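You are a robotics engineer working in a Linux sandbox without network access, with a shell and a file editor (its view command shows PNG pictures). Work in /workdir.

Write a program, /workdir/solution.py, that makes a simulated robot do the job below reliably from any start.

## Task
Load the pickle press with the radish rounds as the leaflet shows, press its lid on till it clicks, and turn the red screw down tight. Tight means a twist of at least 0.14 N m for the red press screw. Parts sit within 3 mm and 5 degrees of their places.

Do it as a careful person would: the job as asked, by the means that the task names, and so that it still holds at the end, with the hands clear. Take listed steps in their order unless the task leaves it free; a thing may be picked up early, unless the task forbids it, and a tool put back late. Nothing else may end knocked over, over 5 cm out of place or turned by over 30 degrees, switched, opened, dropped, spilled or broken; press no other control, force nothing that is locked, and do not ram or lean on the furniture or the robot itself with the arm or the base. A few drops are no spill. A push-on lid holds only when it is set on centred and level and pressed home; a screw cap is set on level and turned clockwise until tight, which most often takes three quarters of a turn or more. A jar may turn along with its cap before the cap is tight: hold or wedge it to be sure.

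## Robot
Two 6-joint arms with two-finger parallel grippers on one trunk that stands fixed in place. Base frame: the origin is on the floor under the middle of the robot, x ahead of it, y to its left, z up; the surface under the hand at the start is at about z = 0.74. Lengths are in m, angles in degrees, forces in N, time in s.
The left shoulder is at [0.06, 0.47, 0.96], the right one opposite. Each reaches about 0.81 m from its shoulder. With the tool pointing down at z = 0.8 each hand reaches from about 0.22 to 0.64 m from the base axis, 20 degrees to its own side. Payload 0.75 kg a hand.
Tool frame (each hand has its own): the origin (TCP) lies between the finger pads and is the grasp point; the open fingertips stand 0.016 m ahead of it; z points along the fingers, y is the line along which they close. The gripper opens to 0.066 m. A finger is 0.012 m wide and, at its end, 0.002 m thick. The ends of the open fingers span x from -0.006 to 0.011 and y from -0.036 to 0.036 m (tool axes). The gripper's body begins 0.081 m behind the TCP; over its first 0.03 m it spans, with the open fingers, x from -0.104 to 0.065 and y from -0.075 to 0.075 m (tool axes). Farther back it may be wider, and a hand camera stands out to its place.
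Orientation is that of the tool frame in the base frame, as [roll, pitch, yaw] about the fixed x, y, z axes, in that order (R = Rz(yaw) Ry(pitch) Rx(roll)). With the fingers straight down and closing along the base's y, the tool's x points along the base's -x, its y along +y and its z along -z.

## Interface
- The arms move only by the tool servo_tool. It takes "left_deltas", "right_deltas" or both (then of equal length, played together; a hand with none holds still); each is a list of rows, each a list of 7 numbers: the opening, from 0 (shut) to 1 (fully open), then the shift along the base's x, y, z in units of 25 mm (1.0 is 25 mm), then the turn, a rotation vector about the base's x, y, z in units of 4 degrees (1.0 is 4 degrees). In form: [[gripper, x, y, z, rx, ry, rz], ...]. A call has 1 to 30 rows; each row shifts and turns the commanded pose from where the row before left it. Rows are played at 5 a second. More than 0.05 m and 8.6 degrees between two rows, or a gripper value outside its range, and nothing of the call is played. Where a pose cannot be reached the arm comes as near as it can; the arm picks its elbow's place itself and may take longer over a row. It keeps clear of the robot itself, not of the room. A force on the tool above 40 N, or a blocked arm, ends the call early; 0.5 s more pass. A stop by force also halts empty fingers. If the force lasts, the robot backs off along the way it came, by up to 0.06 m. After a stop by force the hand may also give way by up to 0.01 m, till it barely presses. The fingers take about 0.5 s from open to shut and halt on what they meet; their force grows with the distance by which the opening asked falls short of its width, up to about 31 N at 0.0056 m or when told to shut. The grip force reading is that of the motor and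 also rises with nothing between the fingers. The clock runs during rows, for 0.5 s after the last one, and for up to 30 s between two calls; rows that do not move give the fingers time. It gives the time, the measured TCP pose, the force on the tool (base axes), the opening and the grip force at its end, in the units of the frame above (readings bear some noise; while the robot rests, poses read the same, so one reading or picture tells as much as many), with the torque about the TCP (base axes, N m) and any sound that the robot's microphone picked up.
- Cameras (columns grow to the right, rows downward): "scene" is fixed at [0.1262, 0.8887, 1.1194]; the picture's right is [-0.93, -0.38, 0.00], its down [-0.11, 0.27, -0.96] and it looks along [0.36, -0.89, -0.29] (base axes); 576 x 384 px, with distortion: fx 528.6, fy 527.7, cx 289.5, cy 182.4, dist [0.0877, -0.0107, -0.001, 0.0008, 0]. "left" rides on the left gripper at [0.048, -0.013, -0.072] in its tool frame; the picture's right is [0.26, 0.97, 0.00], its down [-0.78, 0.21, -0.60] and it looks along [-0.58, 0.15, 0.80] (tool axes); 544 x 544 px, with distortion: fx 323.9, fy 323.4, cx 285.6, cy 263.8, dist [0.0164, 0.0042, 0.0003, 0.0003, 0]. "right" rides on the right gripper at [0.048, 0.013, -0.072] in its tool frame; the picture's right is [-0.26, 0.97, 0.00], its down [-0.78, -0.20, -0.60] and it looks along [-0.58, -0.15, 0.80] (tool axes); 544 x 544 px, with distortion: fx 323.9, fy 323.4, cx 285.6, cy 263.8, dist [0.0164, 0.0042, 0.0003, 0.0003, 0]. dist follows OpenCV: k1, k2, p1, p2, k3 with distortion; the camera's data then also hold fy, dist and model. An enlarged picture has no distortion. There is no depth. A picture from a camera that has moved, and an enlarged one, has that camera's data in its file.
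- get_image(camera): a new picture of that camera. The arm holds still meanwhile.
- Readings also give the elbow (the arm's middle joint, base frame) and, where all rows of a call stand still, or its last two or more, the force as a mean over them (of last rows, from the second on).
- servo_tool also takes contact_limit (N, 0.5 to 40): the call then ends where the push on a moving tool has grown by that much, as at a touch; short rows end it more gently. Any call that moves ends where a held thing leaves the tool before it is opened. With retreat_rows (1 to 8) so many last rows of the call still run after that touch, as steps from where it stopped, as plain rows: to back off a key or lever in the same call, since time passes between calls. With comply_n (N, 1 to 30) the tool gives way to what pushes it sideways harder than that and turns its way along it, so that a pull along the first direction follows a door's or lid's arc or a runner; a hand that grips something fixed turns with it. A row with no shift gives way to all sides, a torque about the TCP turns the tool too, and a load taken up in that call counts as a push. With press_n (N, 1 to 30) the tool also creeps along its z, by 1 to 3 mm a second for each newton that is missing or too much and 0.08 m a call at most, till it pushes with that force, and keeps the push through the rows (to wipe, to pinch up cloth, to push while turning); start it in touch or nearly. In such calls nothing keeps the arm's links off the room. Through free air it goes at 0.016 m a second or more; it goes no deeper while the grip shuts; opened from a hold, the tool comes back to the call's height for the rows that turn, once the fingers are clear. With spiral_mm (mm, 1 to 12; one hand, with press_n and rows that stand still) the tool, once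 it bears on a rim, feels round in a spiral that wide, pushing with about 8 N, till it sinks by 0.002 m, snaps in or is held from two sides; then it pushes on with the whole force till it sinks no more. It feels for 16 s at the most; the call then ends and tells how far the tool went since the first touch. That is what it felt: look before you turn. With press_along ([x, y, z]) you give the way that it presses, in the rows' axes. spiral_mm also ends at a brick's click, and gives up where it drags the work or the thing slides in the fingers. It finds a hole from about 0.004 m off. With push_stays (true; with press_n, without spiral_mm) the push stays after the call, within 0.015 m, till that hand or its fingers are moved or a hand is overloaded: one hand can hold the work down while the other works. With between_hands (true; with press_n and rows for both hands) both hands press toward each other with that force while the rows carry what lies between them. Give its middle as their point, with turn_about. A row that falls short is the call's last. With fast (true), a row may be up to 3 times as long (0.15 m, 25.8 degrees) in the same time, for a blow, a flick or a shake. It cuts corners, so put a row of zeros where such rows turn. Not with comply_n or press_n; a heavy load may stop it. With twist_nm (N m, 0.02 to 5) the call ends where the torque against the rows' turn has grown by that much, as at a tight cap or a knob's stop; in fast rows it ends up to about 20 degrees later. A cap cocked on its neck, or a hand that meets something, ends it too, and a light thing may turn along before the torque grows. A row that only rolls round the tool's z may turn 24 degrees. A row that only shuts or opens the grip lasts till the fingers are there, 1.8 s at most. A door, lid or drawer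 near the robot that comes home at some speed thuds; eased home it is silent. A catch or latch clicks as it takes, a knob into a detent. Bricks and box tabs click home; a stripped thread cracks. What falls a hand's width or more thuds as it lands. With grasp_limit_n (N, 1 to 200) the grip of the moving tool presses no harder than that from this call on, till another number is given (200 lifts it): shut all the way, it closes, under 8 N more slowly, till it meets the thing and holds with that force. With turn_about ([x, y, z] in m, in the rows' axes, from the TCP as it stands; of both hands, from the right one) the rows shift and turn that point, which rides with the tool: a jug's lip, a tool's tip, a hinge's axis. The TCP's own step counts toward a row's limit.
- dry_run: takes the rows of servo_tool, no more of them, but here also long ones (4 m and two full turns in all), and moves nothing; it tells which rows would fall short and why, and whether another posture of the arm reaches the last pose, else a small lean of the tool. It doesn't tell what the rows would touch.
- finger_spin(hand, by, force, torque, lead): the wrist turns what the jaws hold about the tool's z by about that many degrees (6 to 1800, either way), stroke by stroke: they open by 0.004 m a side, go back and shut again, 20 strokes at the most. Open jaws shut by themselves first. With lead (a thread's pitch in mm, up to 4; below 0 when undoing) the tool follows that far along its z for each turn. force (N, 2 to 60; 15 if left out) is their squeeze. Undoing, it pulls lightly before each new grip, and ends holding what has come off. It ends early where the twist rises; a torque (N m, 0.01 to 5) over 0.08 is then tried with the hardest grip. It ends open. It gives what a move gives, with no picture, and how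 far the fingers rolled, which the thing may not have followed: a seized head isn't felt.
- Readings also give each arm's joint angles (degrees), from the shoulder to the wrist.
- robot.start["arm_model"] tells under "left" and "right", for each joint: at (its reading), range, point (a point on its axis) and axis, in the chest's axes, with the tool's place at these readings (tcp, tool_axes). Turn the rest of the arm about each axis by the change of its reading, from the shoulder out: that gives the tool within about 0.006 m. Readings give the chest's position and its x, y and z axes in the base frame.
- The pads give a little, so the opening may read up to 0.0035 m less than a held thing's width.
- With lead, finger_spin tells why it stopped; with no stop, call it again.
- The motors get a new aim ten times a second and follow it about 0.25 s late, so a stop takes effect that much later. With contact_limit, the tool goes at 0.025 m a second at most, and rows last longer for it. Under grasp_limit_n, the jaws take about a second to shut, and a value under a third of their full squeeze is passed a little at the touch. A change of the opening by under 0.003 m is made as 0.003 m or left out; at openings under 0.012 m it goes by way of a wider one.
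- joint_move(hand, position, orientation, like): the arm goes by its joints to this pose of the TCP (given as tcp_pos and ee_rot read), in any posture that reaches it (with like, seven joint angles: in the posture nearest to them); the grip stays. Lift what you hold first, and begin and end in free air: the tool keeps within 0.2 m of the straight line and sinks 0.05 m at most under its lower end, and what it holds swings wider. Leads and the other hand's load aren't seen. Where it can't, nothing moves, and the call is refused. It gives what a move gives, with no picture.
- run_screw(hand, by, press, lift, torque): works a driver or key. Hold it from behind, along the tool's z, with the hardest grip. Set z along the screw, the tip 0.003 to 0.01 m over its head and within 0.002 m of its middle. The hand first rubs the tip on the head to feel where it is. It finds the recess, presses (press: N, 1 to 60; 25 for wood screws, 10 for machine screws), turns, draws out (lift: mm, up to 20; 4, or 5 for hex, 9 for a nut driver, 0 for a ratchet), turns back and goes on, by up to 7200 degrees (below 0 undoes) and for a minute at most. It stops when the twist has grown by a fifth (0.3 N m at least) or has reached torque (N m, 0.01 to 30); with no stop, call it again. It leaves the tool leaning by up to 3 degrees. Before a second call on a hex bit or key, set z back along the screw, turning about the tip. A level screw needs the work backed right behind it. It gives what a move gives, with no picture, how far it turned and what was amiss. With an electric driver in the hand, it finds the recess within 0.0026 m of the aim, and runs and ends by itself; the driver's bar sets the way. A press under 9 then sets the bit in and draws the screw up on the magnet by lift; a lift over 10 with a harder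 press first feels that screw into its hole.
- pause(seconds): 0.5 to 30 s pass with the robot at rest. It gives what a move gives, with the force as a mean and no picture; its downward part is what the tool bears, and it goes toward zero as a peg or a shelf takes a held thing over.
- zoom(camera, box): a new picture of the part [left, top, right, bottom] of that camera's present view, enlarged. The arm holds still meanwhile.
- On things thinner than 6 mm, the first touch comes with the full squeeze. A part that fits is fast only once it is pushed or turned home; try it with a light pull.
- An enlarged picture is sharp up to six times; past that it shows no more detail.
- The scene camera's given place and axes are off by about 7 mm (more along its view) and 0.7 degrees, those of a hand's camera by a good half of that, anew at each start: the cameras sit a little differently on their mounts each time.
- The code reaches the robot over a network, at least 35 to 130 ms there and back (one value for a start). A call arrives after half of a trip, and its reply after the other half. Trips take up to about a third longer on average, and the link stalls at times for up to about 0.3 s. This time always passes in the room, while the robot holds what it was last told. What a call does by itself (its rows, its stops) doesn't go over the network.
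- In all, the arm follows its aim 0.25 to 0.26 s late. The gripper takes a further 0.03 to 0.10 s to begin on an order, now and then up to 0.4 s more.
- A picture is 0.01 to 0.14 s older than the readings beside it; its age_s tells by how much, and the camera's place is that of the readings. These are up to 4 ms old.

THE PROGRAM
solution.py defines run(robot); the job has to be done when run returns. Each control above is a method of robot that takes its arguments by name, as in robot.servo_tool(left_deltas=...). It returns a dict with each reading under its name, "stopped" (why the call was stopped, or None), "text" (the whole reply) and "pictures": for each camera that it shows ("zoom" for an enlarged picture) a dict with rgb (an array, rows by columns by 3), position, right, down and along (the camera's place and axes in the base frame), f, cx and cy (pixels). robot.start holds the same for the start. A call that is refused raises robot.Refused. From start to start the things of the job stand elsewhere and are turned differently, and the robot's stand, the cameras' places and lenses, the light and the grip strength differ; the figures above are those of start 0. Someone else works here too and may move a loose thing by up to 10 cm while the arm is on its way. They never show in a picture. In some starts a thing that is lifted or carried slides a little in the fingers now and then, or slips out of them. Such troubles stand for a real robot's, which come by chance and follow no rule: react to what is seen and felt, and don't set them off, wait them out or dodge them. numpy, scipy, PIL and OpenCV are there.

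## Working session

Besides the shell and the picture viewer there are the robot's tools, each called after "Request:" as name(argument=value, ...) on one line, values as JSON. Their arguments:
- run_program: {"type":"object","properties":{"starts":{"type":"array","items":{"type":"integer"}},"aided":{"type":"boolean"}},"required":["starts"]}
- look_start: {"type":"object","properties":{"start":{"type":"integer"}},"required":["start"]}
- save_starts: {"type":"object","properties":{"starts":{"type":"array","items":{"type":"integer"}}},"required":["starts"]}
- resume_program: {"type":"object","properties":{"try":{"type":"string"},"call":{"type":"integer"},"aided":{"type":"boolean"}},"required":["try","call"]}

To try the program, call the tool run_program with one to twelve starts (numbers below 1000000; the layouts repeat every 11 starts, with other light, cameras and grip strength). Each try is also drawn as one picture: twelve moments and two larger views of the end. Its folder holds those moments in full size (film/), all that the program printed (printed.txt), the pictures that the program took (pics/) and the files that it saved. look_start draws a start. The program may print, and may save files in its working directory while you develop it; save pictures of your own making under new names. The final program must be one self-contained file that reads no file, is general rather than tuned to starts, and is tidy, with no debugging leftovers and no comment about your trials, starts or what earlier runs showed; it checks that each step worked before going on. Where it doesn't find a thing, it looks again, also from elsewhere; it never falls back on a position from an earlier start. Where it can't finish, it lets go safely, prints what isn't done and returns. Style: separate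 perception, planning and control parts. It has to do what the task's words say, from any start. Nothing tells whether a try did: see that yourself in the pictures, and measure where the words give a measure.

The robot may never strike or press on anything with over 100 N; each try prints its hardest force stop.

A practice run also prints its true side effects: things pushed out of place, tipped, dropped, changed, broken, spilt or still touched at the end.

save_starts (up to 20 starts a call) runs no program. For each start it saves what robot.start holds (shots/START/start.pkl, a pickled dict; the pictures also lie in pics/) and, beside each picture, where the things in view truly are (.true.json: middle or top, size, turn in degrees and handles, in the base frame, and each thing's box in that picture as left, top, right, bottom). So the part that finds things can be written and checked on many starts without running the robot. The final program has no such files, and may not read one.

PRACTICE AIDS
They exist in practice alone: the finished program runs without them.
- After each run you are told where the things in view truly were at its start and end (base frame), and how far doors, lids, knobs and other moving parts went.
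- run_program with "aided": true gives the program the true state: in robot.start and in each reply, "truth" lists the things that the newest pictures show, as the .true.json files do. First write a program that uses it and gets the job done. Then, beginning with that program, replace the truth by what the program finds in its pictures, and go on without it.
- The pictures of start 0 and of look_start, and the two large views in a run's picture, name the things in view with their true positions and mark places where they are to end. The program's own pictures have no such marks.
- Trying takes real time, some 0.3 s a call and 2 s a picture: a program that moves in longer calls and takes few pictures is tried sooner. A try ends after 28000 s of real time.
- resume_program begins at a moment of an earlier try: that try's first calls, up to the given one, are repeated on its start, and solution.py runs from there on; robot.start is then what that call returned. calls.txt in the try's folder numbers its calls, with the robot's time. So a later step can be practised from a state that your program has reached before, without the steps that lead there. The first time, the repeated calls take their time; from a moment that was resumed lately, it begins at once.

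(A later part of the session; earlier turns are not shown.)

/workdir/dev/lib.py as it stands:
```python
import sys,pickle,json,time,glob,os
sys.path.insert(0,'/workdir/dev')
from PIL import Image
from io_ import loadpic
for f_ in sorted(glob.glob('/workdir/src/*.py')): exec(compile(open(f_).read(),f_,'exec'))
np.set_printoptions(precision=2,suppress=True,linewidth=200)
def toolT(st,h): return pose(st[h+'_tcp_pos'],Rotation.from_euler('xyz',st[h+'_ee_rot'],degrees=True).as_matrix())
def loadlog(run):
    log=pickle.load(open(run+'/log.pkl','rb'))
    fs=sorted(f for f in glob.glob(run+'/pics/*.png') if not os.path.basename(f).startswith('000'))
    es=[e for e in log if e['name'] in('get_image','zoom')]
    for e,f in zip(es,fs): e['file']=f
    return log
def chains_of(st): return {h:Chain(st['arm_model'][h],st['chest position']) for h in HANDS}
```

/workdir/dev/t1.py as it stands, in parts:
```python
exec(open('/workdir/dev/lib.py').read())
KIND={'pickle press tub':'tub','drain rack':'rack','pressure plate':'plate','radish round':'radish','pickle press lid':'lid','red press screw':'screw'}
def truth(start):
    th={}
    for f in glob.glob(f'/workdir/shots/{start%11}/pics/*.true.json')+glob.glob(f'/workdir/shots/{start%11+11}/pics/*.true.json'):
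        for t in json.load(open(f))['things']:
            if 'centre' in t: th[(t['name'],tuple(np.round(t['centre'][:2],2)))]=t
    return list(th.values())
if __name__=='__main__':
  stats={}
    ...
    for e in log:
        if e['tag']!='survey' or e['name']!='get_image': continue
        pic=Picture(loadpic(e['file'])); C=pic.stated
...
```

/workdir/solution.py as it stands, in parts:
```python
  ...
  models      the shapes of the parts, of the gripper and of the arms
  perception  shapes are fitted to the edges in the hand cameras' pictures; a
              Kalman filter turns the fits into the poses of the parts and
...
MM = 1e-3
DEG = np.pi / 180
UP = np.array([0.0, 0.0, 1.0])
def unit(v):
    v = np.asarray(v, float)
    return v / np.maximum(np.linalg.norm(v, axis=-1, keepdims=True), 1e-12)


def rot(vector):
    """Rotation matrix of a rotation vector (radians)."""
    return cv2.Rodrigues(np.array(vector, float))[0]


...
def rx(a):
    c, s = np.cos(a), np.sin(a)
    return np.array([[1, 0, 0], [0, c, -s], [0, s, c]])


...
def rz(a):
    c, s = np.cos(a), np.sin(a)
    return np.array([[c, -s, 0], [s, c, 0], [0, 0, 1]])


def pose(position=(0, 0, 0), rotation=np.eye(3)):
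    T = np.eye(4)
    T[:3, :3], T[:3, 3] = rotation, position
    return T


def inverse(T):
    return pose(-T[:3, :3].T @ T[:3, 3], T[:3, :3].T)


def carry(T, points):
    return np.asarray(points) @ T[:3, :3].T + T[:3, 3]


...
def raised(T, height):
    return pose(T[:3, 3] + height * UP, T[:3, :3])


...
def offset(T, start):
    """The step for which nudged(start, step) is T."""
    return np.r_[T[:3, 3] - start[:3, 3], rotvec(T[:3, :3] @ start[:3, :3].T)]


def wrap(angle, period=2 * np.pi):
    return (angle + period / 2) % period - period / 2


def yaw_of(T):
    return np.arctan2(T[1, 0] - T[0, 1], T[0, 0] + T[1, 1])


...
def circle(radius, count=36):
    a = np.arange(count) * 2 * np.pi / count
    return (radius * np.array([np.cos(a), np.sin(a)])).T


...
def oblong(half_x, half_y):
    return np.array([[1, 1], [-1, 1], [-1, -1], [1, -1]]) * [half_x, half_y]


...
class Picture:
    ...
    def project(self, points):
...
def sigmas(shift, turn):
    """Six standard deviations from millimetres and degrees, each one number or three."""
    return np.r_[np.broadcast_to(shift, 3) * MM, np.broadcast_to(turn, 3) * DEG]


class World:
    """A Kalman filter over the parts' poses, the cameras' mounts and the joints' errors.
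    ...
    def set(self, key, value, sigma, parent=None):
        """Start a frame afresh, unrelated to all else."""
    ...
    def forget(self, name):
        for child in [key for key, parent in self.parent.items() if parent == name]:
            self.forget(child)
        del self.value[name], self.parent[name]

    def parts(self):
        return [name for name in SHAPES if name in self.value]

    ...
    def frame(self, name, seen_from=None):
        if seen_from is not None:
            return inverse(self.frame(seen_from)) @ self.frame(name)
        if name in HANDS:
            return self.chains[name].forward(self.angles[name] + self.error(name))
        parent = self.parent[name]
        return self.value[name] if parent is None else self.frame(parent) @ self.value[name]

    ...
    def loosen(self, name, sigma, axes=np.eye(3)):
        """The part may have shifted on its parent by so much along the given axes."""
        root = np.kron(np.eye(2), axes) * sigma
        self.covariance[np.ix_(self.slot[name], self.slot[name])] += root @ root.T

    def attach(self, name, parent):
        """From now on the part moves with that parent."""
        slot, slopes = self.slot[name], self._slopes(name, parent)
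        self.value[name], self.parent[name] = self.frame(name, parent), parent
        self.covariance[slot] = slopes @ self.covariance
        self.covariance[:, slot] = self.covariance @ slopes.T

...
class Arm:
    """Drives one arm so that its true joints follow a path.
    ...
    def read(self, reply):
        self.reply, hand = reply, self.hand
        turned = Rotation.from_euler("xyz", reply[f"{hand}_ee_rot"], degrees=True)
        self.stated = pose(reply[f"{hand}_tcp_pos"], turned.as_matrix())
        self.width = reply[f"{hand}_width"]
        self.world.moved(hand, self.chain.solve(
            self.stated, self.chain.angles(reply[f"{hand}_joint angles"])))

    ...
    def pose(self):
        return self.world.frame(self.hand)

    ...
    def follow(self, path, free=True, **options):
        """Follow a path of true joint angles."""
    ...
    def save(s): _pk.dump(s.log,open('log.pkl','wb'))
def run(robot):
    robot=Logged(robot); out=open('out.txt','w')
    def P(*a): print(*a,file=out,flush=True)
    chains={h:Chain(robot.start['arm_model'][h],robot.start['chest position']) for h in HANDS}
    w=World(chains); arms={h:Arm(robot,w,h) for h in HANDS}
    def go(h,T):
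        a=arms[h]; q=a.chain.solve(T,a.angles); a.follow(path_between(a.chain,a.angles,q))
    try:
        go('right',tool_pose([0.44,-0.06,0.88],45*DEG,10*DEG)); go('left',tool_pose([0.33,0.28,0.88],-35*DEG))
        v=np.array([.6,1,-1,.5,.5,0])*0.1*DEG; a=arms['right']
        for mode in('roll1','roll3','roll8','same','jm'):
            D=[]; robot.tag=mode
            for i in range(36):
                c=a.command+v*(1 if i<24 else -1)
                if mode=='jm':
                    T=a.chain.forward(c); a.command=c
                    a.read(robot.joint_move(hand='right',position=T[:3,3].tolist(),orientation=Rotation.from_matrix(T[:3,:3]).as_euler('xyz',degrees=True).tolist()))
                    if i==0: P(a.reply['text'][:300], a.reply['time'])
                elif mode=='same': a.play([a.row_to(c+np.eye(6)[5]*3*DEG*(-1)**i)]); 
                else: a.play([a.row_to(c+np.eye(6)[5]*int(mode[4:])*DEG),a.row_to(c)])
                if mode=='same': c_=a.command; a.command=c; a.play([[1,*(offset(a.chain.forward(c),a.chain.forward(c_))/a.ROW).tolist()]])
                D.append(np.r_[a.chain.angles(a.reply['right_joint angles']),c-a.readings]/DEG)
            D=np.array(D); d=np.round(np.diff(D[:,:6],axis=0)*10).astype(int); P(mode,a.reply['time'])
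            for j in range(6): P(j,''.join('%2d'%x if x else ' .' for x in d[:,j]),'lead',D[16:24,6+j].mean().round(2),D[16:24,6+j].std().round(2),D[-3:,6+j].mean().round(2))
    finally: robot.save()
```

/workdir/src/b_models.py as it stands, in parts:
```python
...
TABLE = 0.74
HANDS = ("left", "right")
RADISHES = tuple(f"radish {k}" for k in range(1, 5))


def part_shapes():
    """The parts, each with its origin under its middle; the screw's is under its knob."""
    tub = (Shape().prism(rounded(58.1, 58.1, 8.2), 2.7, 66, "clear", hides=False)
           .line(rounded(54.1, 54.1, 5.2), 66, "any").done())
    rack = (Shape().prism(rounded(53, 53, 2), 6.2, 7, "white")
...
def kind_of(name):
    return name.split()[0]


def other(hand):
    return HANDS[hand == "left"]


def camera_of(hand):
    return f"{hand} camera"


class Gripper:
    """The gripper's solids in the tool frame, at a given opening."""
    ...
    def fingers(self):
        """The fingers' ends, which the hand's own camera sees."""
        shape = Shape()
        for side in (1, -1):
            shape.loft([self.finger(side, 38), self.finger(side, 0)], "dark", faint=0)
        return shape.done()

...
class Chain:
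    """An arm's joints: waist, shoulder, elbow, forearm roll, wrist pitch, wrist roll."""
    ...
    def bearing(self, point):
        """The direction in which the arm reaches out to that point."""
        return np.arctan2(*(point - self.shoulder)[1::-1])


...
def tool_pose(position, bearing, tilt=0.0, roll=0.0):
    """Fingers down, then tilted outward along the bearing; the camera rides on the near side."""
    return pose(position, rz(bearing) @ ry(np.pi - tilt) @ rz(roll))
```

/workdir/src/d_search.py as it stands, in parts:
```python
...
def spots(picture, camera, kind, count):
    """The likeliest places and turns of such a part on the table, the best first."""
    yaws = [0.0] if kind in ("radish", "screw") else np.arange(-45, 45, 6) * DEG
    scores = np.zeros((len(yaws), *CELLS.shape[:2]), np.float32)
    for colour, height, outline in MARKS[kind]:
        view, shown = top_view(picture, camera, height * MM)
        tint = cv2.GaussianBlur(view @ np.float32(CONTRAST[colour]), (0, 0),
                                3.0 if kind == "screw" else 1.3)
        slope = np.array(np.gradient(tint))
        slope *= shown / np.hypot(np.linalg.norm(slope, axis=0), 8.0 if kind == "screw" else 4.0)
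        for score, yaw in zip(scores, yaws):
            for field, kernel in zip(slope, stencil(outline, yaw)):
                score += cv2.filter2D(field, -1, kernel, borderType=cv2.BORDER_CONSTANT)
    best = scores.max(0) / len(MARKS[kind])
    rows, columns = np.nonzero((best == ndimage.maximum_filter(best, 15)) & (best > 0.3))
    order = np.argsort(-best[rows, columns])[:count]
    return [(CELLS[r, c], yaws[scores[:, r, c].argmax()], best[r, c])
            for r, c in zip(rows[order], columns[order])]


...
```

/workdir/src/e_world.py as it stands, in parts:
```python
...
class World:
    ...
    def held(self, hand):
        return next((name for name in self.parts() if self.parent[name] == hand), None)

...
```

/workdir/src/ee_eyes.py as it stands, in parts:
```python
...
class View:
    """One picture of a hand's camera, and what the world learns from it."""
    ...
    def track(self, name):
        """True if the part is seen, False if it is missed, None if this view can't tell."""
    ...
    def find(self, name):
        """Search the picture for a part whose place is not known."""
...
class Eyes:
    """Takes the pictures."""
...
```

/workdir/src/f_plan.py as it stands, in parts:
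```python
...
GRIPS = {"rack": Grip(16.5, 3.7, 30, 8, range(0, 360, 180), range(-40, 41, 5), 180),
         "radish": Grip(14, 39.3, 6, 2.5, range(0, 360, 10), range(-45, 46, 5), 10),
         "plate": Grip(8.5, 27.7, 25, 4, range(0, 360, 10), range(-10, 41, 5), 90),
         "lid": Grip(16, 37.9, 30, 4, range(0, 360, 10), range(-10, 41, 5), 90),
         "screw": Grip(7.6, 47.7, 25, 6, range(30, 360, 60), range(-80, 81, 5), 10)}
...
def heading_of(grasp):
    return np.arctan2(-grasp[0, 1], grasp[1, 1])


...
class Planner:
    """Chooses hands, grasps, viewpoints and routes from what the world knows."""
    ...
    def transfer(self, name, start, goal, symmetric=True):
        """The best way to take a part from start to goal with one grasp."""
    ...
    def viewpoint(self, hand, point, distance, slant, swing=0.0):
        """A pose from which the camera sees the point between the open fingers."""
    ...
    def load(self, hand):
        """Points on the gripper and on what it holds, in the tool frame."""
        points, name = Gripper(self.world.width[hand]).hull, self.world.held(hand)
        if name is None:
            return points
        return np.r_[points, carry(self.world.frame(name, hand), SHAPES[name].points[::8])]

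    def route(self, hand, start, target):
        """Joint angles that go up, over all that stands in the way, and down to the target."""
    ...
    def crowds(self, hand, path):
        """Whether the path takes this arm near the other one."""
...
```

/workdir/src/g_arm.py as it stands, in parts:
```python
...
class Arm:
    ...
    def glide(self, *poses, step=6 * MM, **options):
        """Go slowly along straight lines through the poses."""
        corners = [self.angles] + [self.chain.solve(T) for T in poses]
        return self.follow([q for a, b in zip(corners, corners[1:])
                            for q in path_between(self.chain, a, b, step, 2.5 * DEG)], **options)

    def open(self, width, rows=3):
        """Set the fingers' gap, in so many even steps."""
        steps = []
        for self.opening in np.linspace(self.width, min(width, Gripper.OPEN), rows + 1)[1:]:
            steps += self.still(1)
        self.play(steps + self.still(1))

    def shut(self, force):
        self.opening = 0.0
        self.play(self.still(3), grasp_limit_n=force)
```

View /workdir/tmp/m.png

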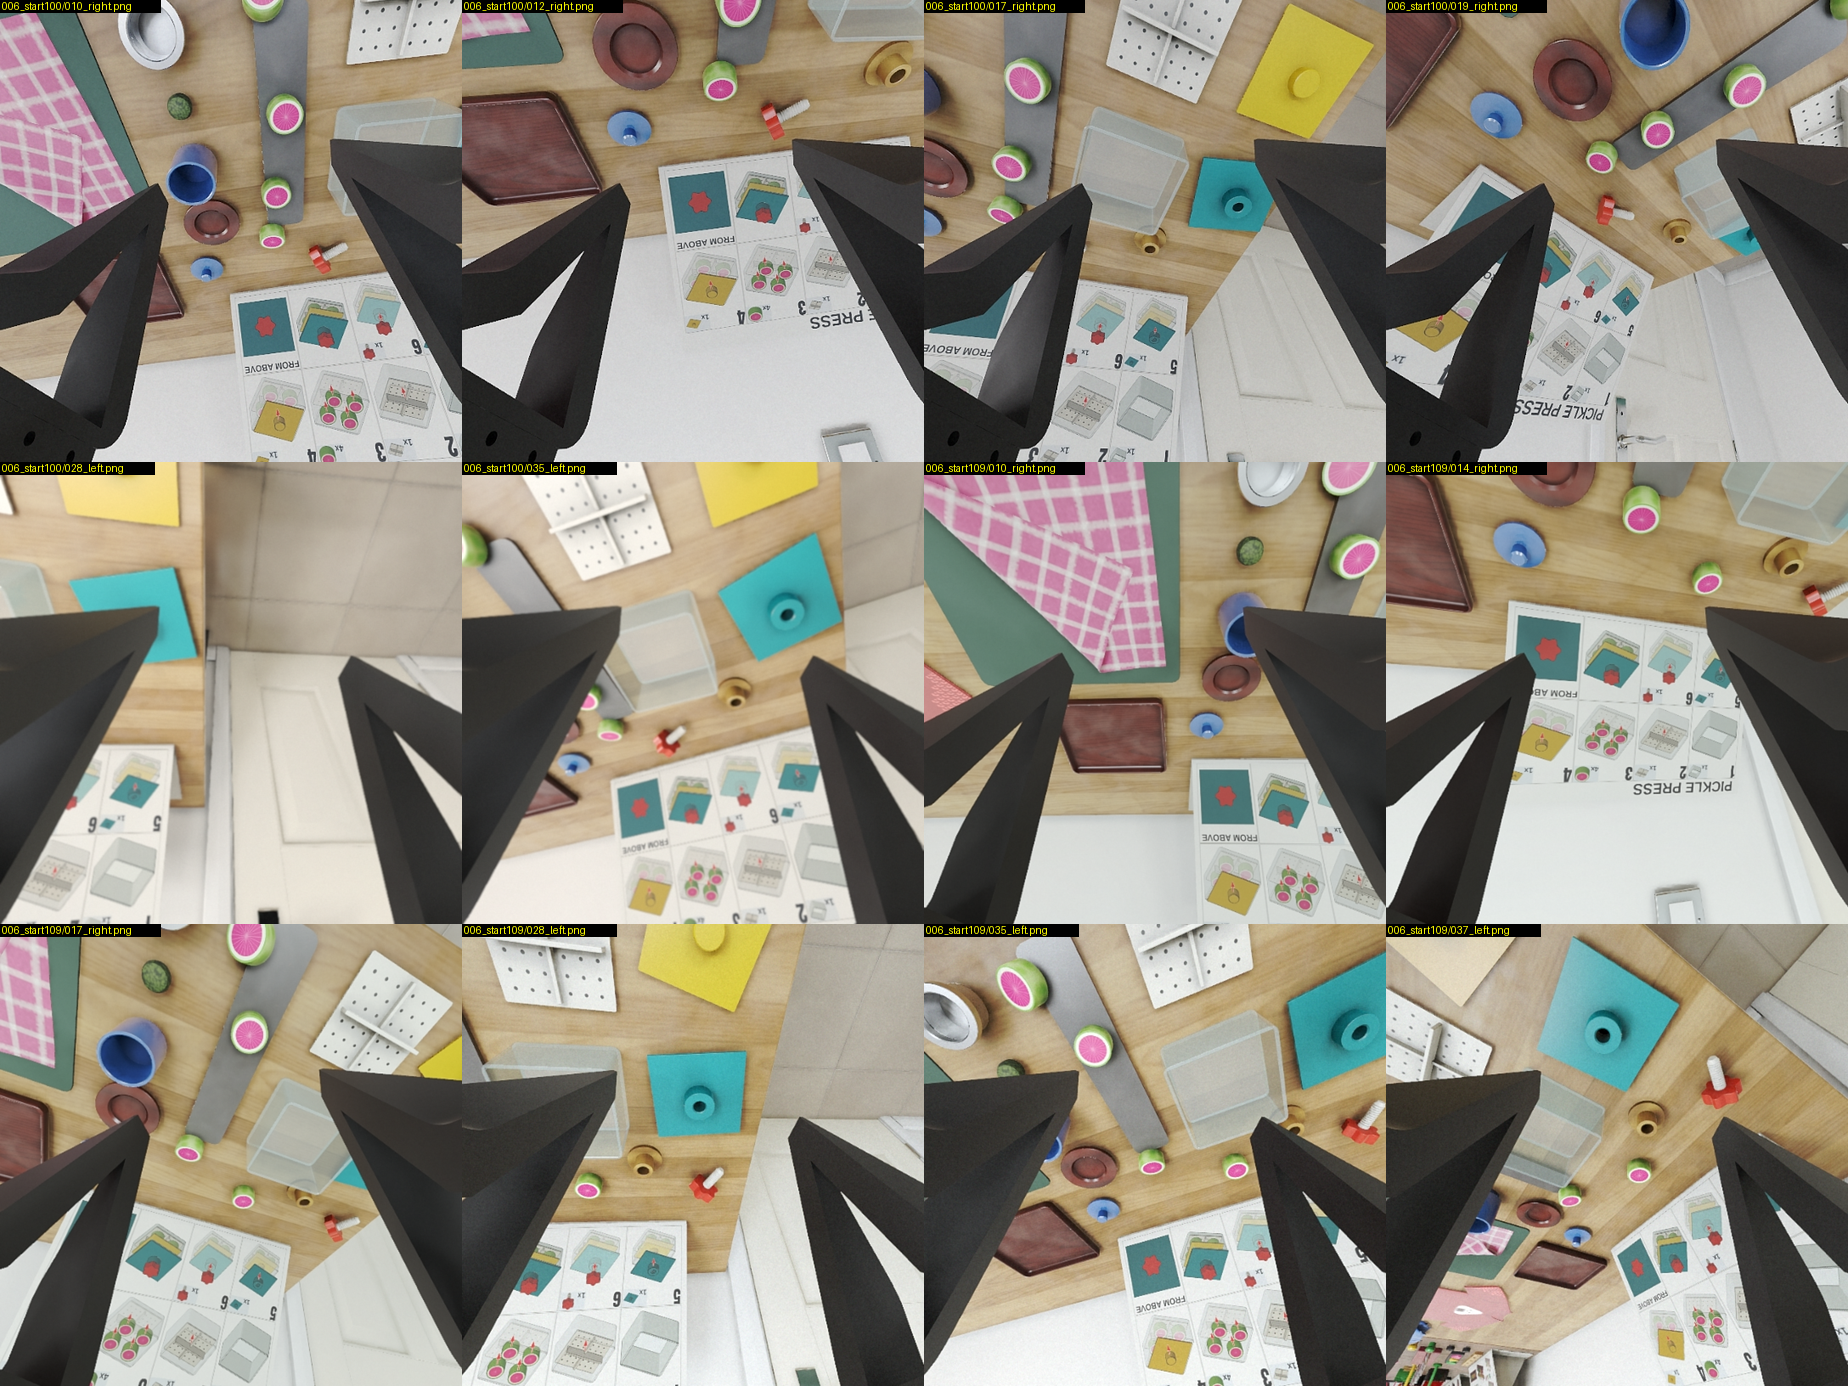

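```bash
cd /workdir && sed -i 's/(best > 0.3))/(best > 0.22))/' src/d_search.py && cat >> src/f_plan.py <<'EOF'


def funnel(seat, tub, bearing, tilt, play):
    """Poses that take a square part into the tub's mouth, its near corner first.

    The low corner goes in well clear of the walls and is then drawn against
    them, so that they line the part up before it is levelled.
    """
    corners = oblong(1, 1) @ tub[:3, :2].T
    ahead = corners[(corners @ rz(bearing)[:, 0]).argmax()]
    rim = tub[2, 3] + RIM

    def at(shift, height, share):
        return pose(np.r_[seat[:2, 3], rim + height] + shift * ahead,
                    rot(share * tilt * unit(np.cross(ahead, UP))) @ seat[:3, :3])

    dip = 75 * MM * np.sin(tilt)
    return [at(2.5 * MM, dip + 8 * MM, 1), at(2.5 * MM, 1.5 * MM, 1), at(-play, 1.5 * MM, 1),
            at(-play, -0.6 * dip, 0.5), at(-play / 3, -1.3 * dip, 0)]
EOF
python3 - <<'EOF'
s=open('/workdir/src/b_models.py').read()
s=s.replace('''RADISHES = tuple(f"radish {k}" for k in range(1, 5))
''','''RADISHES = tuple(f"radish {k}" for k in range(1, 5))

# The press as the leaflet shows it: heights over the tub's foot, and the rounds' places.
RIM = 66 * MM
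LEVELS = {"rack": 3 * MM, "radish": 10 * MM, "plate": 32 * MM, "lid": 57 * MM, "screw": 94.5 * MM}
QUARTERS = oblong(28 * MM, 28 * MM)
''')
open('/workdir/src/b_models.py','w').write(s)
EOF
cat > src/h_job.py <<'EOF'
# ----------------------------------------------------------------------------
# Control, part 2: looking, taking and setting down
# ----------------------------------------------------------------------------
class Unfinished(Exception):
    """The job can't go on."""


class Worker:
    """The two arms and their cameras, with the skills that every step needs."""
    SURVEY = [(0.24, 0.17), (0.36, 0.06), (0.46, 0.17)]
    WIDER_SURVEY = [(0.22, 0.02), (0.24, 0.31), (0.38, 0.31), (0.52, 0.31), (0.38, 0.17)]

    def __init__(self, robot):
        self.robot = robot
        self.world = World({hand: Chain(robot.start["arm_model"][hand],
                                        robot.start["chest position"]) for hand in HANDS})
        self.arms = {hand: Arm(robot, self.world, hand) for hand in HANDS}
        self.eyes = Eyes(robot, self.world)
        self.planner = Planner(self.world)

    def overhead(self, hand, x, y, tilt=0.0):
        """A pose high over the table, y to the hand's own side."""
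        side = np.sign(self.world.chains[hand].shoulder[1])
        return tool_pose([x, side * y, TABLE + 0.27], 0.0, tilt)

    def travel(self, hand, target):
        arm = self.arms[hand]
        path = self.planner.route(hand, arm.angles, target)
        if path and self.planner.crowds(hand, path):
            self.park(other(hand))
        return arm.follow(path) if path else None

    def park(self, hand):
        arm = self.arms[hand]
        arm.follow(self.planner.route(hand, arm.angles, self.overhead(hand, 0.27, 0.42, 30 * DEG))
                   or [arm.angles])

    def look(self, hand, names=None, around=None):
        """Take a picture and track the parts in it; tell which were seen, missed or hidden."""
        view = self.eyes.view(hand, around)
        return {name: view.track(name) for name in names or self.world.parts()}

    def calibrate(self):
        for hand in HANDS:
            self.arms[hand].opening = 30 * MM
            self.park(hand)
        for hand in HANDS:
            if not self.eyes.view(hand).fingers():
                self.travel(hand, self.overhead(hand, 0.36, 0.36, 45 * DEG))
                if not self.eyes.view(hand).fingers():
                    raise Unfinished(f"the {hand} camera doesn't show its fingers")
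            self.arms[hand].opening = Gripper.OPEN

    def search(self, view, names):
        for kind, group in itertools.groupby(names, kind_of):
            for name in group:
                if name not in self.world.value and not view.find(name):
                    break

    def survey(self):
        """Look over the table until every part has been found."""
        names = ("lid", "plate", "rack", "tub", *RADISHES, "screw")
        for places in (self.SURVEY, self.WIDER_SURVEY):
            for hand in HANDS:
                for x, y in places:
                    if places is not self.SURVEY and len(self.world.parts()) == len(names):
                        return
                    self.travel(hand, self.overhead(hand, x, y))
                    view = self.eyes.view(hand)
                    for name in self.world.parts():
                        view.track(name)
                    self.search(view, names)

    def watch(self, hand, name):
        """Let the other hand's camera see the held part together with the tub."""
        far = other(hand)
        post = self.planner.viewpoint(far, carry(self.world.frame("tub"), RIM * UP), 0.37, 48 * DEG)
        if np.linalg.norm(offset(post, self.arms[far].pose)[:3]) > 0.02:
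            self.arms[far].opening = Gripper.OPEN
            self.arms[far].follow(self.planner.route(far, self.arms[far].angles, post))
        return self.look(far, ["tub", name], around="tub")

    def take(self, name, transfer):
        """Grip a part and lift it."""
        world, hand, grip = self.world, transfer.hand, GRIPS[kind_of(name)]
        arm = self.arms[hand]

        def target():
            return world.frame(name) @ transfer.grasp

        arm.opening = min((grip.width + 14) * MM, Gripper.OPEN)
        self.travel(hand, raised(target(), 0.05))
        world.loosen(name, sigmas((1.5, 1.5, 0), (0, 0, 0 if kind_of(name) == "radish" else 1.5)))
        if not self.look(hand)[name]:
            return False
        arm.glide(raised(target(), 0.03), target())
        if not self.look(hand, [name])[name]:
            arm.glide(raised(arm.pose, 0.05))
            return False
        if np.linalg.norm(offset(target(), arm.pose)[:3]) > 1.5 * MM:
            arm.glide(target())
        arm.shut(grip.force)
        world.attach(name, hand)
        world.loosen(name, sigmas(1.5, 3))
        arm.glide(raised(arm.pose, 0.04))
        return self.look(hand, [name])[name]

    def release(self, hand, name, parent):
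        arm, grip = self.arms[hand], GRIPS[kind_of(name)]
        self.world.attach(name, parent)
        arm.open((grip.width + 2 * grip.gap) * MM)
        arm.glide(raised(arm.pose, 0.06))
        self.world.loosen(name, sigmas(1.5, 2))

    def inspect(self, hand, names):
        """Look into the tub from above."""
        self.arms[hand].opening = Gripper.OPEN
        self.travel(hand, self.planner.viewpoint(
            hand, carry(self.world.frame("tub"), 0.03 * UP), 0.22, 15 * DEG))
        return self.look(hand, names)
EOF
cat > dev/logged.py <<'EOF'
import pickle as _pk, time as _tm, base64 as _b64, zlib as _zl, traceback as _tb
np.set_printoptions(precision=2,suppress=True,linewidth=200)
_out=[]
def P(*a): _out.append(' '.join(str(x) for x in a))
def U(T,S=None): return np.round(offset(T,np.eye(4) if S is None else S)/sigmas(1,1),1)
class Logged:
    def __init__(s,r):
        s._r=r; s.start=r.start; s.Refused=r.Refused; s.log=[]; s.n=0; s.tag=None; s.marks={}
        s.log.append(s._strip(r.start,'start',{}))
    def _strip(s,r,name,k):
        e={a:b for a,b in r.items() if a!='pictures'}; e['name']=name; e['args']=k; e['n']=s.n; e['tag']=s.tag
        e['pics']={c:{a:b for a,b in p.items() if a!='rgb'} for c,p in r.get('pictures',{}).items()}
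        return e
    def __getattr__(s,name):
        f=getattr(s._r,name)
        def g(**k):
            r=f(**k); s.n+=1; s.log.append(s._strip(r,name,k))
            odd={a:b for a,b in r.items() if b is not None and not a.startswith(('left_','right_','chest')) and a not in('text','time','pictures','truth') and 'joints allow' not in a}
            if odd: P(f'  [{s.n}] {name}',odd)
            return r
        return g
    def mark(s,job,label):
        st={'n':s.n,'world':{k:v for k,v in vars(job.world).items() if k!='chains'},'shoulders':{h:c.shoulder for h,c in job.world.chains.items()},
            'arms':{h:{k:v for k,v in vars(a).items() if k not in('robot','world','chain','reply')} for h,a in job.arms.items()},
            'mounts':job.eyes.mounts,'lenses':{h:{k:v for k,v in vars(l).items() if k not in('rgb','smooth','open')} for h,l in job.eyes.lenses.items()},
            'planner':{k:v for k,v in vars(job.planner).items() if k!='world'},'job':{k:v for k,v in vars(job).items() if k not in('robot','world','arms','eyes','planner')}}
        s.marks[label]=_pk.dumps(st); P(f'MARK {label} call {s.n}')
    def restore(s,cls,blob):
        st=_pk.loads(_zl.decompress(_b64.b64decode(blob))); s.n=st['n']
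        def make(c,d): o=c.__new__(c); vars(o).update(d); return o
        w=make(World,st['world']); w.chains={h:make(Chain,{'shoulder':p}) for h,p in st['shoulders'].items()}
        job=make(cls,st['job']); job.robot=s; job.world=w
        job.arms={h:make(Arm,dict(d,robot=s,world=w,chain=w.chains[h],reply=s.start)) for h,d in st['arms'].items()}
        job.eyes=make(Eyes,dict(robot=s,world=w,mounts=st['mounts'],lenses={h:make(Picture,d) for h,d in st['lenses'].items()}))
        job.planner=make(Planner,dict(st['planner'],world=w)); return job
    def save(s):
        if getattr(s._r,'offline',False): return
        _pk.dump(s.log,open('log.pkl','wb')); _pk.dump(s.marks,open('marks.pkl','wb')); open('out.txt','w').write('\n'.join(_out)+'\n')
_track=View.track
_fits=[]
def _tr(self,name):
    w=self.world; T0=w.frame(name,self.camera); f0=self.fit; got=[]
    self.fit=lambda *a:got.append(f0(*a)) or got[-1]
    r=_track(self,name); del self.fit; f=got[0]
    _fits.append((_R[0].n,self.picture,name,f,r)) if getattr(_R[0]._r,'offline',False) else None
    if r is not None: P(f'    [{_R[0].n}] {self.hand} sees {name}: {r} {f.count}/{f.expected} s={getattr(f,"surprise",-1):.0f}',U(f.T,T0))
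    return r
View.track=_tr
_R=[None]
def run(robot):
    robot=_R[0]=Logged(robot)
    try: experiment(robot)
    except Exception:
        P(_tb.format_exc()); print(_tb.format_exc()[-400:])
    finally: robot.save()
EOF
cat > dev/mk.py <<'EOF'
# usage: mk.py dev/eN.py [run_folder mark]  -> solution.py
import sys,glob,pickle,base64,zlib
src=[open(f).read().rstrip('\n')+'\n' for f in sorted(glob.glob('/workdir/src/*.py'))]
s='\n\n'.join(src)
if len(sys.argv)>1:
    blob=None
    if len(sys.argv)>3:
        m=pickle.load(open(sys.argv[2]+'/marks.pkl','rb'))[sys.argv[3]]; blob=base64.b64encode(zlib.compress(m)).decode(); print('resume at call',pickle.loads(m)['n'])
    s=s.replace('\ndef run(robot):','\ndef real_run(robot):')+'\n'+open('/workdir/dev/logged.py').read()+f'\nBLOB={blob!r}\n'+open(sys.argv[1]).read()
compile(s,'solution.py','exec')
open('/workdir/solution.py','w').write(s)
EOF
cat > dev/replay.py <<'EOF'
# usage: replay.py run_folder [call numbers to draw...]  (replays the present solution.py on the logged replies)
import sys,pickle,glob,os,numpy as np,cv2
from PIL import Image
sys.path.insert(0,'/workdir/dev')
def draw(G,pic,fits,sc=1):
    im=cv2.resize(pic.rgb,None,fx=sc,fy=sc,interpolation=cv2.INTER_CUBIC)
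    for F in fits:
        if not hasattr(F,'match'): continue
        o=F.outline
        for p,m,sg in zip(pic.project(G['carry'](F.T,o.shape.points[o.index])),F.match,o.signed):
            cv2.circle(im,tuple(np.round(((p+.5)*sc-.5)*8).astype(int)),7,((0,255,0) if sg else (0,0,255)) if m>0.25 else ((255,0,0) if sg else (255,128,255)),-1,cv2.LINE_AA,3)
        for p in pic.project(G['carry'](F.T,o.shape.dots[F.dot_index])): cv2.circle(im,tuple(np.round(((p+.5)*sc-.5)*8).astype(int)),10,(0,255,255),-1,cv2.LINE_AA,3)
    return im
class Stop(BaseException): pass
class Fake:
    offline=True
    class Refused(Exception): pass
    def __init__(s,run,until=10**9):
        s.log=pickle.load(open(run+'/log.pkl','rb')); s.k=0; s.until=until
        fs=sorted(glob.glob(run+'/pics/*.png'),key=lambda f:int(os.path.basename(f).split('_')[0])); s.first=[f for f in fs if os.path.basename(f).startswith('000')]
        es=[e for e in s.log[1:] if e['name'] in('get_image','zoom')]
        for e,f in zip(es[::-1],fs[::-1]): e['file']=f
        s.start=s.reply(s.log[0])
    def reply(s,e):
        r={k:v for k,v in e.items() if k not in('name','args','n','tag','pics','file')}; r['pictures']={}
        for c,p in e['pics'].items():
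            f=e.get('file') or [f for f in s.first if c in os.path.basename(f)]
            if f: r['pictures'][c]=dict(p,rgb=np.array(Image.open(f if isinstance(f,str) else f[0]).convert('RGB')))
        return r
    def __getattr__(s,name):
        def g(**k):
            s.k+=1
            if s.k>=len(s.log) or s.log[s.k]['name']!=name or s.log[s.k]['n']>s.until: print('replay ends at',s.k,name); raise Stop
            return s.reply(s.log[s.k])
        return g
def replay(run,until=10**9,patch=None):
    G={}; exec(compile(open('/workdir/solution.py').read(),'/workdir/solution.py','exec'),G)
    if patch: patch(G)
    try: G['run'](Fake(run,until))
    except Stop: pass
    return G
def sheet(G,calls,out='/workdir/tmp/m.png',cols=3,sc=1):
    ims=[]
    for n in calls:
        fs=[f for f in G['_fits'] if f[0]==n]
        if not fs: continue
        im=draw(G,fs[0][1],[f[3] for f in fs],sc); cv2.putText(im,str(n),(4,18),0,.6,(255,255,0),2); ims.append(im)
    cols=min(cols,len(ims)); ims+=[ims[0]*0]*(-len(ims)%cols)
    Image.fromarray(np.vstack([np.hstack(ims[i:i+cols]) for i in range(0,len(ims),cols)])).save(out)
if __name__=='__main__':
    calls=[int(a) for a in sys.argv[2:]]
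    G=replay(sys.argv[1],max(calls) if calls else 10**9)
    if calls: sheet(G,calls)
    else: print('\n'.join(G['_out']))
EOF
cat > dev/e6.py <<'EOF'
def goal_of(job,name):
    w=job.world; tub=w.frame('tub'); turn=yaw_of(w.frame(name,'tub'))
    return tub@pose(LEVELS[kind_of(name)]*UP,rz(turn-wrap(turn,np.pi/2)))
def square(job,name,tilt,play):
    w=job.world; R=job.robot
    t=job.planner.transfer(name,w.frame(name),goal_of(job,name)); hand=t.hand; arm=job.arms[hand]
    P('plan',name,t.cost,hand,heading_of(t.grasp)/DEG,np.arccos(-t.grasp[2,2])/DEG)
    rel=inverse(w.frame('tub'))@t.goal
    ok=job.take(name,t); P('took',ok,arm.width,arm.reply[hand+'_grip_force'],U(w.frame(hand,name),t.grasp))
    seat=job.planner.seat(hand,name,w.frame('tub')@rel); rel=inverse(w.frame('tub'))@seat
    def way():
        tub=w.frame('tub'); g=w.frame(hand,name)
        return [T@g for T in funnel(tub@rel,tub,arm.chain.bearing(tub[:3,3]),tilt*DEG,play*MM)+[raised(tub@rel,-1.5*MM)]]
    job.travel(hand,raised(way()[0],0.025))
    w.loosen(name,sigmas(.7,1)); job.look(hand,[name,'tub']); job.watch(hand,name)
    P('miss',U(arm.pose,raised(way()[0],.025)))
    arm.glide(way()[0]); job.watch(hand,name); job.look(hand,[name,'tub']); P('miss0',U(arm.pose,way()[0]))
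    R.mark(job,name+' hover')
    for k in range(1,6):
        arm.glide(way()[k],free=k==1,step=3*MM); P('k',k,'miss',U(arm.pose,way()[k]),arm.reply[hand+'_force'])
        w.loosen(name,sigmas(.5,1)); w.loosen('tub',sigmas((.7,.7,0),(0,0,.5))); job.look(hand,[name]); job.watch(hand,name); P('  rel',U(w.frame(name,'tub'),rel))
    job.release(hand,name,'tub'); job.inspect(hand,['tub',name]); P('final',U(w.frame(name,'tub'),rel))
    R.mark(job,name+' done')
def experiment(R):
    job=Worker(R); w=job.world
    job.calibrate(); job.survey(); P([(n,U(w.frame(n))) for n in w.parts()]); R.mark(job,'surveyed')
    square(job,'rack',8,1.3)
    for h in HANDS: job.park(h)
EOF
python3 dev/mk.py dev/e6.py && cat > tmp/a.py <<'EOF'
# planner smoke test on truth
exec(open('/workdir/dev/t1.py').read().split("if __name__")[0])
st=loadlog('runs/006_start0')[0]
def world_of(L):
    w=World(chains_of(st)); k=0
    for h in HANDS: w.width[h]=.066; w.set(camera_of(h),pose([.048,0,-.072]),sigmas(1,1),h)
    seen=set()
    for t in truth(L):
        kind=KIND.get(t['name'])
        if not kind or any(np.linalg.norm(np.array(t['centre'])-c)<.015 for c in seen): continue
        seen.add(tuple(t['centre'])); n=kind
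        if kind=='radish': n=RADISHES[k]; k+=1
        R=rz(t['yaw']*DEG)@(rx(np.pi/2) if kind=='screw' else np.eye(3))
        w.set(n,pose(t['centre'],R)@pose([0,0,-{'tub':33,'rack':12.5,'plate':11,'lid':17,'radish':11,'screw':-12.6}[kind]*MM]),sigmas(1,1))
    return w
for L in range(11):
    w=world_of(L); pl=Planner(w); tub=w.frame('tub'); line=f'{L}: '; t0=time.time()
    def d(t): return f'{t.cost:.1f}{t.hand[0]}{np.arccos(-t.grasp[2,2])/DEG:.0f}' if t.hand else '---'
    turn=yaw_of(w.frame('rack','tub')); g=tub@pose(LEVELS['rack']*UP,rz(turn-wrap(turn,np.pi/2)))
    line+='rack '+d(pl.transfer('rack',w.frame('rack'),g)); w.value['rack']=g
    for n in RADISHES:
        line+=' | '+' '.join(d(pl.transfer(n,w.frame(n),tub@pose([*q,LEVELS['radish']]))) for q in QUARTERS)
    for n in RADISHES: w.forget(n)
    for n in ('plate','lid','screw'):
        g=tub@pose(LEVELS[n]*UP+(.036*UP if n=='screw' else 0)); line+=f' | {n} '+d(pl.transfer(n,w.frame(n),g)); w.value[n]=g
    print(line,'%.1fs'%(time.time()-t0))
EOF
OMP_NUM_THREADS=1 python3 tmp/a.py; cp tmp/a.py dev/t3.py
```

```text
0: rack 0.0l0 | 3.0l15 2.8l10 3.4l15 2.8l10 | 8.4r40 --- 9.8r40 --- | 3.0l15 3.1l15 3.6r25 2.8r5 | 3.6r25 --- 3.6r25 --- | plate 0.0l0 | lid 0.0l0 | screw --- 2.8s
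1: rack 0.0r0 | 2.6r5 4.1r20 2.6r5 2.4r0 | 2.5r5 3.9r25 2.6r5 2.4r0 | 2.5r5 3.7r25 2.6r5 2.4r0 | 2.5r5 3.7r25 2.6r5 2.4r0 | plate 0.4r15 | lid 0.9l20 | screw --- 4.9s
2: rack 0.0r5 | 2.6r5 3.7l25 2.6r5 2.4r0 | 2.5r5 4.2r25 2.6r5 2.4r0 | 2.5r5 4.1r25 2.6r5 2.4r0 | 2.8r10 4.0r25 2.8r10 3.6r15 | plate 0.2r10 | lid 0.9l20 | screw 3.4r50 4.5s
3: rack 0.0l0 | 2.8r10 3.0l15 3.0r15 2.4r0 | 2.8r10 3.0l15 3.0r15 2.4r0 | 3.0r15 6.0r25 3.0r15 4.3r15 | 3.8l25 2.8l10 3.4l15 2.7l10 | plate 0.1l0 | lid 0.0l5 | screw --- 3.7s
4: rack 0.0r0 | 2.6r5 3.6l25 2.6r5 2.4r0 | 2.5r5 3.9r25 2.6r5 2.4r0 | 2.5r5 3.8r25 2.6r5 2.4r0 | 3.5r20 3.8r25 3.6r20 4.4r30 | plate 0.7r20 | lid 1.0l25 | screw 3.7r60 4.1s
5: rack 0.0r0 | 2.6r5 4.0r25 2.6r5 2.4r0 | 2.5r5 3.9r25 2.6r5 2.4r0 | 3.1r15 5.7r20 3.1r15 4.4r15 | 2.8r10 3.8r25 2.7r10 3.2r5 | plate 0.1r5 | lid 1.1l25 | screw --- 4.7s
6: rack 0.0r0 | 2.6r5 4.0r20 2.6r5 2.4r0 | 2.5r5 3.7r20 2.6r5 2.4r0 | 11.0r40 8.0r40 11.7r40 7.7r40 | 3.0r15 3.7r20 3.0r15 3.7r20 | plate 0.4r15 | lid 0.8l20 | screw 11.0r80 4.3s
7: rack 0.0r0 | 4.0r20 2.6r5 2.4r0 2.6r5 | 3.8r20 2.5r5 2.4r0 2.6r5 | 3.8r25 4.2r25 4.6r30 4.0r25 | 3.8r20 2.5r5 2.4r0 2.6r5 | plate 0.1r5 | lid --- | screw --- 4.3s
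8: rack 0.0l5 | 3.0r15 2.5l5 2.7l5 2.6r0 | 3.0r15 8.2l30 3.2r20 2.6r0 | 4.3l30 3.4l20 4.3l25 3.4l20 | 3.0r15 8.6r30 3.2r20 4.0r10 | plate 0.1l5 | lid 0.0l5 | screw 3.8l60 2.3s
9: rack 0.0l0 | 2.5l5 2.4l0 2.4l0 2.4l0 | 2.5l5 2.4l0 2.4l0 2.4l0 | 3.3l20 4.0l20 4.3l25 3.9l20 | 9.8l30 14.3l30 11.2l30 11.0l30 | plate 0.1l5 | lid 0.0l0 | screw --- 4.9s
10: rack 0.0l0 | 3.0l15 2.5l0 2.4l0 2.5l0 | 3.0l15 2.5l5 2.5l0 2.5l0 | 7.7l40 12.8l40 8.8l40 12.4l40 | 3.8r25 --- 4.1r30 --- | plate 0.0l5 | lid 0.0l0 | screw --- 3.1s
```

Request:
run_program(starts=[0])

```text
start 0: the program ran to its end; ended at 105 s after 50 calls; force stops 0; side effects: none; picture: runs/010_start0/film.png
truly, at the start (base frame, m): pickle press tub middle [0.442, 0.082, 0.773], turned -90.0 degrees; drain rack middle [0.31, 0.095, 0.753], turned -88.0 degrees; pressure plate middle [0.314, 0.222, 0.751], turned -88.0 degrees; radish round middle [0.35, -0.068, 0.755], turned -105.0 degrees; radish round middle [0.576, 0.023, 0.751], turned 79.0 degrees; radish round middle [0.408, -0.05, 0.759], turned -90.0 degrees; radish round middle [0.58, -0.048, 0.751], turned 79.0 degrees; pickle press lid middle [0.455, 0.261, 0.757], turned -86.0 degrees; red press screw middle [0.598, 0.239, 0.761], turned 84.0 degrees; steel tea infuser middle [0.283, -0.13, 0.762], turned -90.0 degrees; tea ball middle [0.353, -0.13, 0.751], turned -90.0 degrees; radish dish middle [0.395, -0.025, 0.744], turned -90.0 degrees; blue guest cup middle [0.423, -0.13, 0.773], turned -90.0 degrees; wooden saucer middle [0.523, -0.13, 0.746], turned -90.0 degrees; screw holder middle [0.565, 0.17, 0.755], turned -90.0 degrees; pink napkin middle [0.367, -0.33, 0.746], its own corners [[0.253, -0.239, 0.744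], [0.266, -0.483, 0.753], [0.369, -0.256, 0.745], [0.502, -0.224, 0.744]], 66% lying open
truly, at the end (base frame, m): pickle press tub middle [0.442, 0.082, 0.773], turned -90.0 degrees; drain rack middle [0.281, 0.104, 0.753], turned -88.0 degrees; pressure plate middle [0.314, 0.222, 0.751], turned -88.0 degrees; radish round middle [0.35, -0.068, 0.755], turned -105.0 degrees; radish round middle [0.576, 0.023, 0.751], turned 79.0 degrees; radish round middle [0.408, -0.05, 0.759], turned -90.0 degrees; radish round middle [0.58, -0.048, 0.751], turned 79.0 degrees; pickle press lid middle [0.455, 0.261, 0.757], turned -86.0 degrees; red press screw middle [0.598, 0.239, 0.761], turned 84.0 degrees; pink napkin middle [0.367, -0.33, 0.746], its own corners [[0.253, -0.239, 0.744], [0.266, -0.483, 0.753], [0.369, -0.256, 0.745], [0.502, -0.224, 0.744]], 66% lying open; steel tea infuser middle [0.283, -0.13, 0.762], turned -90.0 degrees; tea ball middle [0.353, -0.13, 0.751], turned -90.0 degrees; blue guest cup middle [0.423, -0.13, 0.773], turned -90.0 degrees
truly, parts that move: light switch rocker turns from -7 (shut) to 7 (open) degrees: 7 at the start, 7 to 7 on the way, 7 at the end
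```

```bash
cd /workdir && cut -c1-220 runs/010_start0/out.txt
```

```text
cut: runs/010_start0/out.txt: No such file or directory
```

```bash
cd /workdir && ls -R runs/010_start0 | head -60; cat runs/010_start0/printed.txt; tail -5 runs/010_start0/calls.txt | cut -c1-200; ls runs/009_start0
```

```text
runs/010_start0:
calls.txt
film
film.png
pics
printed.txt
solution.py

runs/010_start0/film:
00_0s.png
01_8s.png
02_23s.png
03_28s.png
04_34s.png
05_51s.png
06_58s.png
07_72s.png
08_79s.png
09_85s.png
10_104s.png
11_105s.png

runs/010_start0/pics:
000_left.json
000_left.png
000_right.json
000_right.png
000_scene.json
000_scene.png
004_left.json
004_left.png
005_right.json
005_right.png
007_left.json
007_left.png
010_left.json
010_left.png
012_left.json
012_left.png
015_right.json
015_right.png
019_right.json
019_right.png
022_right.json
022_right.png
026_left.json
026_left.png
028_left.json
028_left.png
031_zoom.json
031_zoom.png
034_zoom.json
034_zoom.png
035_left.json
035_left.png
039_left.json
039_left.png
040_zoom.json
040_zoom.png
043_left.json
46 94.1 s servo_tool
47 98.7 s servo_tool
48 98.7 s get_image
49 104.0 s servo_tool
50 105.0 s servo_tool
calls.txt
film
film.png
log.pkl
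out.txt
pics
printed.txt
solution.py
```

```bash
cd /workdir && sed -i "s/if getattr(s._r,'offline',False): return/if getattr(s._r,'offline',False) is True: return/; s/if getattr(_R\[0\]._r,'offline',False) else None/if getattr(_R[0]._r,'offline',False) is True else None/" dev/logged.py && cat >> src/h_job.py <<'EOF'

    def relocate(self, name):
        """Find a part again that is not where it was: near its old place first, then anywhere."""
        world, place = self.world, self.world.frame(name)[:3, 3] * [1, 1, 0] + TABLE * UP
        world.forget(name)
        hands = sorted((hand for hand in HANDS if world.held(hand) is None),
                       key=lambda hand: np.linalg.norm(place - world.chains[hand].shoulder))
        for hand in hands:
            self.arms[hand].opening = Gripper.OPEN
            self.travel(hand, self.planner.viewpoint(hand, place, 0.33, 18 * DEG))
            view = self.eyes.view(hand)
            for part in world.parts():
                view.track(part)
            if view.find(name):
                return
        self.survey()
EOF
python3 - <<'EOF'
s=open('/workdir/dev/e6.py').read()
a=s.index("    t=job.planner.transfer"); b=s.index("    seat=job")
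s=s[:a]+'''    for k in range(3):
        t=job.planner.transfer(name,w.frame(name),goal_of(job,name)); hand=t.hand; arm=job.arms[hand]
        P('plan',name,t.cost,hand,heading_of(t.grasp)/DEG,np.arccos(-t.grasp[2,2])/DEG)
        rel=inverse(w.frame('tub'))@t.goal
        ok=job.take(name,t); P('took',ok,arm.width,arm.reply[hand+'_grip_force'],U(w.frame(hand,name),t.grasp))
        if ok or w.held(hand): break
        job.relocate(name)
'''+s[b:]
open('/workdir/dev/e6.py','w').write(s)
EOF
python3 dev/mk.py dev/e6.py
```

```text
(no output)
```

Request:
run_program(starts=[0])

```text
start 0: the program ran to its end; ended at 94 s after 54 calls; force stops 0; side effects: none; picture: runs/011_start0/film.png
truly, at the start (base frame, m): pickle press tub middle [0.442, 0.082, 0.773], turned -90.0 degrees; drain rack middle [0.31, 0.095, 0.753], turned -88.0 degrees; pressure plate middle [0.314, 0.222, 0.751], turned -88.0 degrees; radish round middle [0.35, -0.068, 0.755], turned -105.0 degrees; radish round middle [0.576, 0.023, 0.751], turned 79.0 degrees; radish round middle [0.408, -0.05, 0.759], turned -90.0 degrees; radish round middle [0.58, -0.048, 0.751], turned 79.0 degrees; pickle press lid middle [0.455, 0.261, 0.757], turned -86.0 degrees; red press screw middle [0.598, 0.239, 0.761], turned 84.0 degrees; steel tea infuser middle [0.283, -0.13, 0.762], turned -90.0 degrees; tea ball middle [0.353, -0.13, 0.751], turned -90.0 degrees; radish dish middle [0.395, -0.025, 0.744], turned -90.0 degrees; blue guest cup middle [0.423, -0.13, 0.773], turned -90.0 degrees; wooden saucer middle [0.523, -0.13, 0.746], turned -90.0 degrees; screw holder middle [0.565, 0.17, 0.755], turned -90.0 degrees; pink napkin middle [0.367, -0.33, 0.746], its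 own corners [[0.253, -0.239, 0.744], [0.266, -0.483, 0.753], [0.369, -0.256, 0.745], [0.502, -0.224, 0.744]], 66% lying open
truly, at the end (base frame, m): pickle press tub middle [0.439, 0.08, 0.773], turned -91.0 degrees; drain rack middle [0.439, 0.08, 0.757], turned -91.0 degrees; pressure plate middle [0.314, 0.222, 0.751], turned -88.0 degrees; radish round middle [0.35, -0.068, 0.755], turned -105.0 degrees; radish round middle [0.576, 0.023, 0.751], turned 79.0 degrees; radish round middle [0.408, -0.05, 0.759], turned -90.0 degrees; radish round middle [0.58, -0.048, 0.751], turned 79.0 degrees; pickle press lid middle [0.455, 0.261, 0.757], turned -86.0 degrees; red press screw middle [0.598, 0.239, 0.761], turned 84.0 degrees; pink napkin middle [0.367, -0.33, 0.746], its own corners [[0.253, -0.239, 0.744], [0.266, -0.483, 0.753], [0.369, -0.256, 0.745], [0.502, -0.224, 0.744]], 66% lying open; steel tea infuser middle [0.283, -0.13, 0.762], turned -90.0 degrees; tea ball middle [0.353, -0.13, 0.751], turned -90.0 degrees; blue guest cup middle [0.423, -0.13, 0.773], turned -90.0 degrees
```

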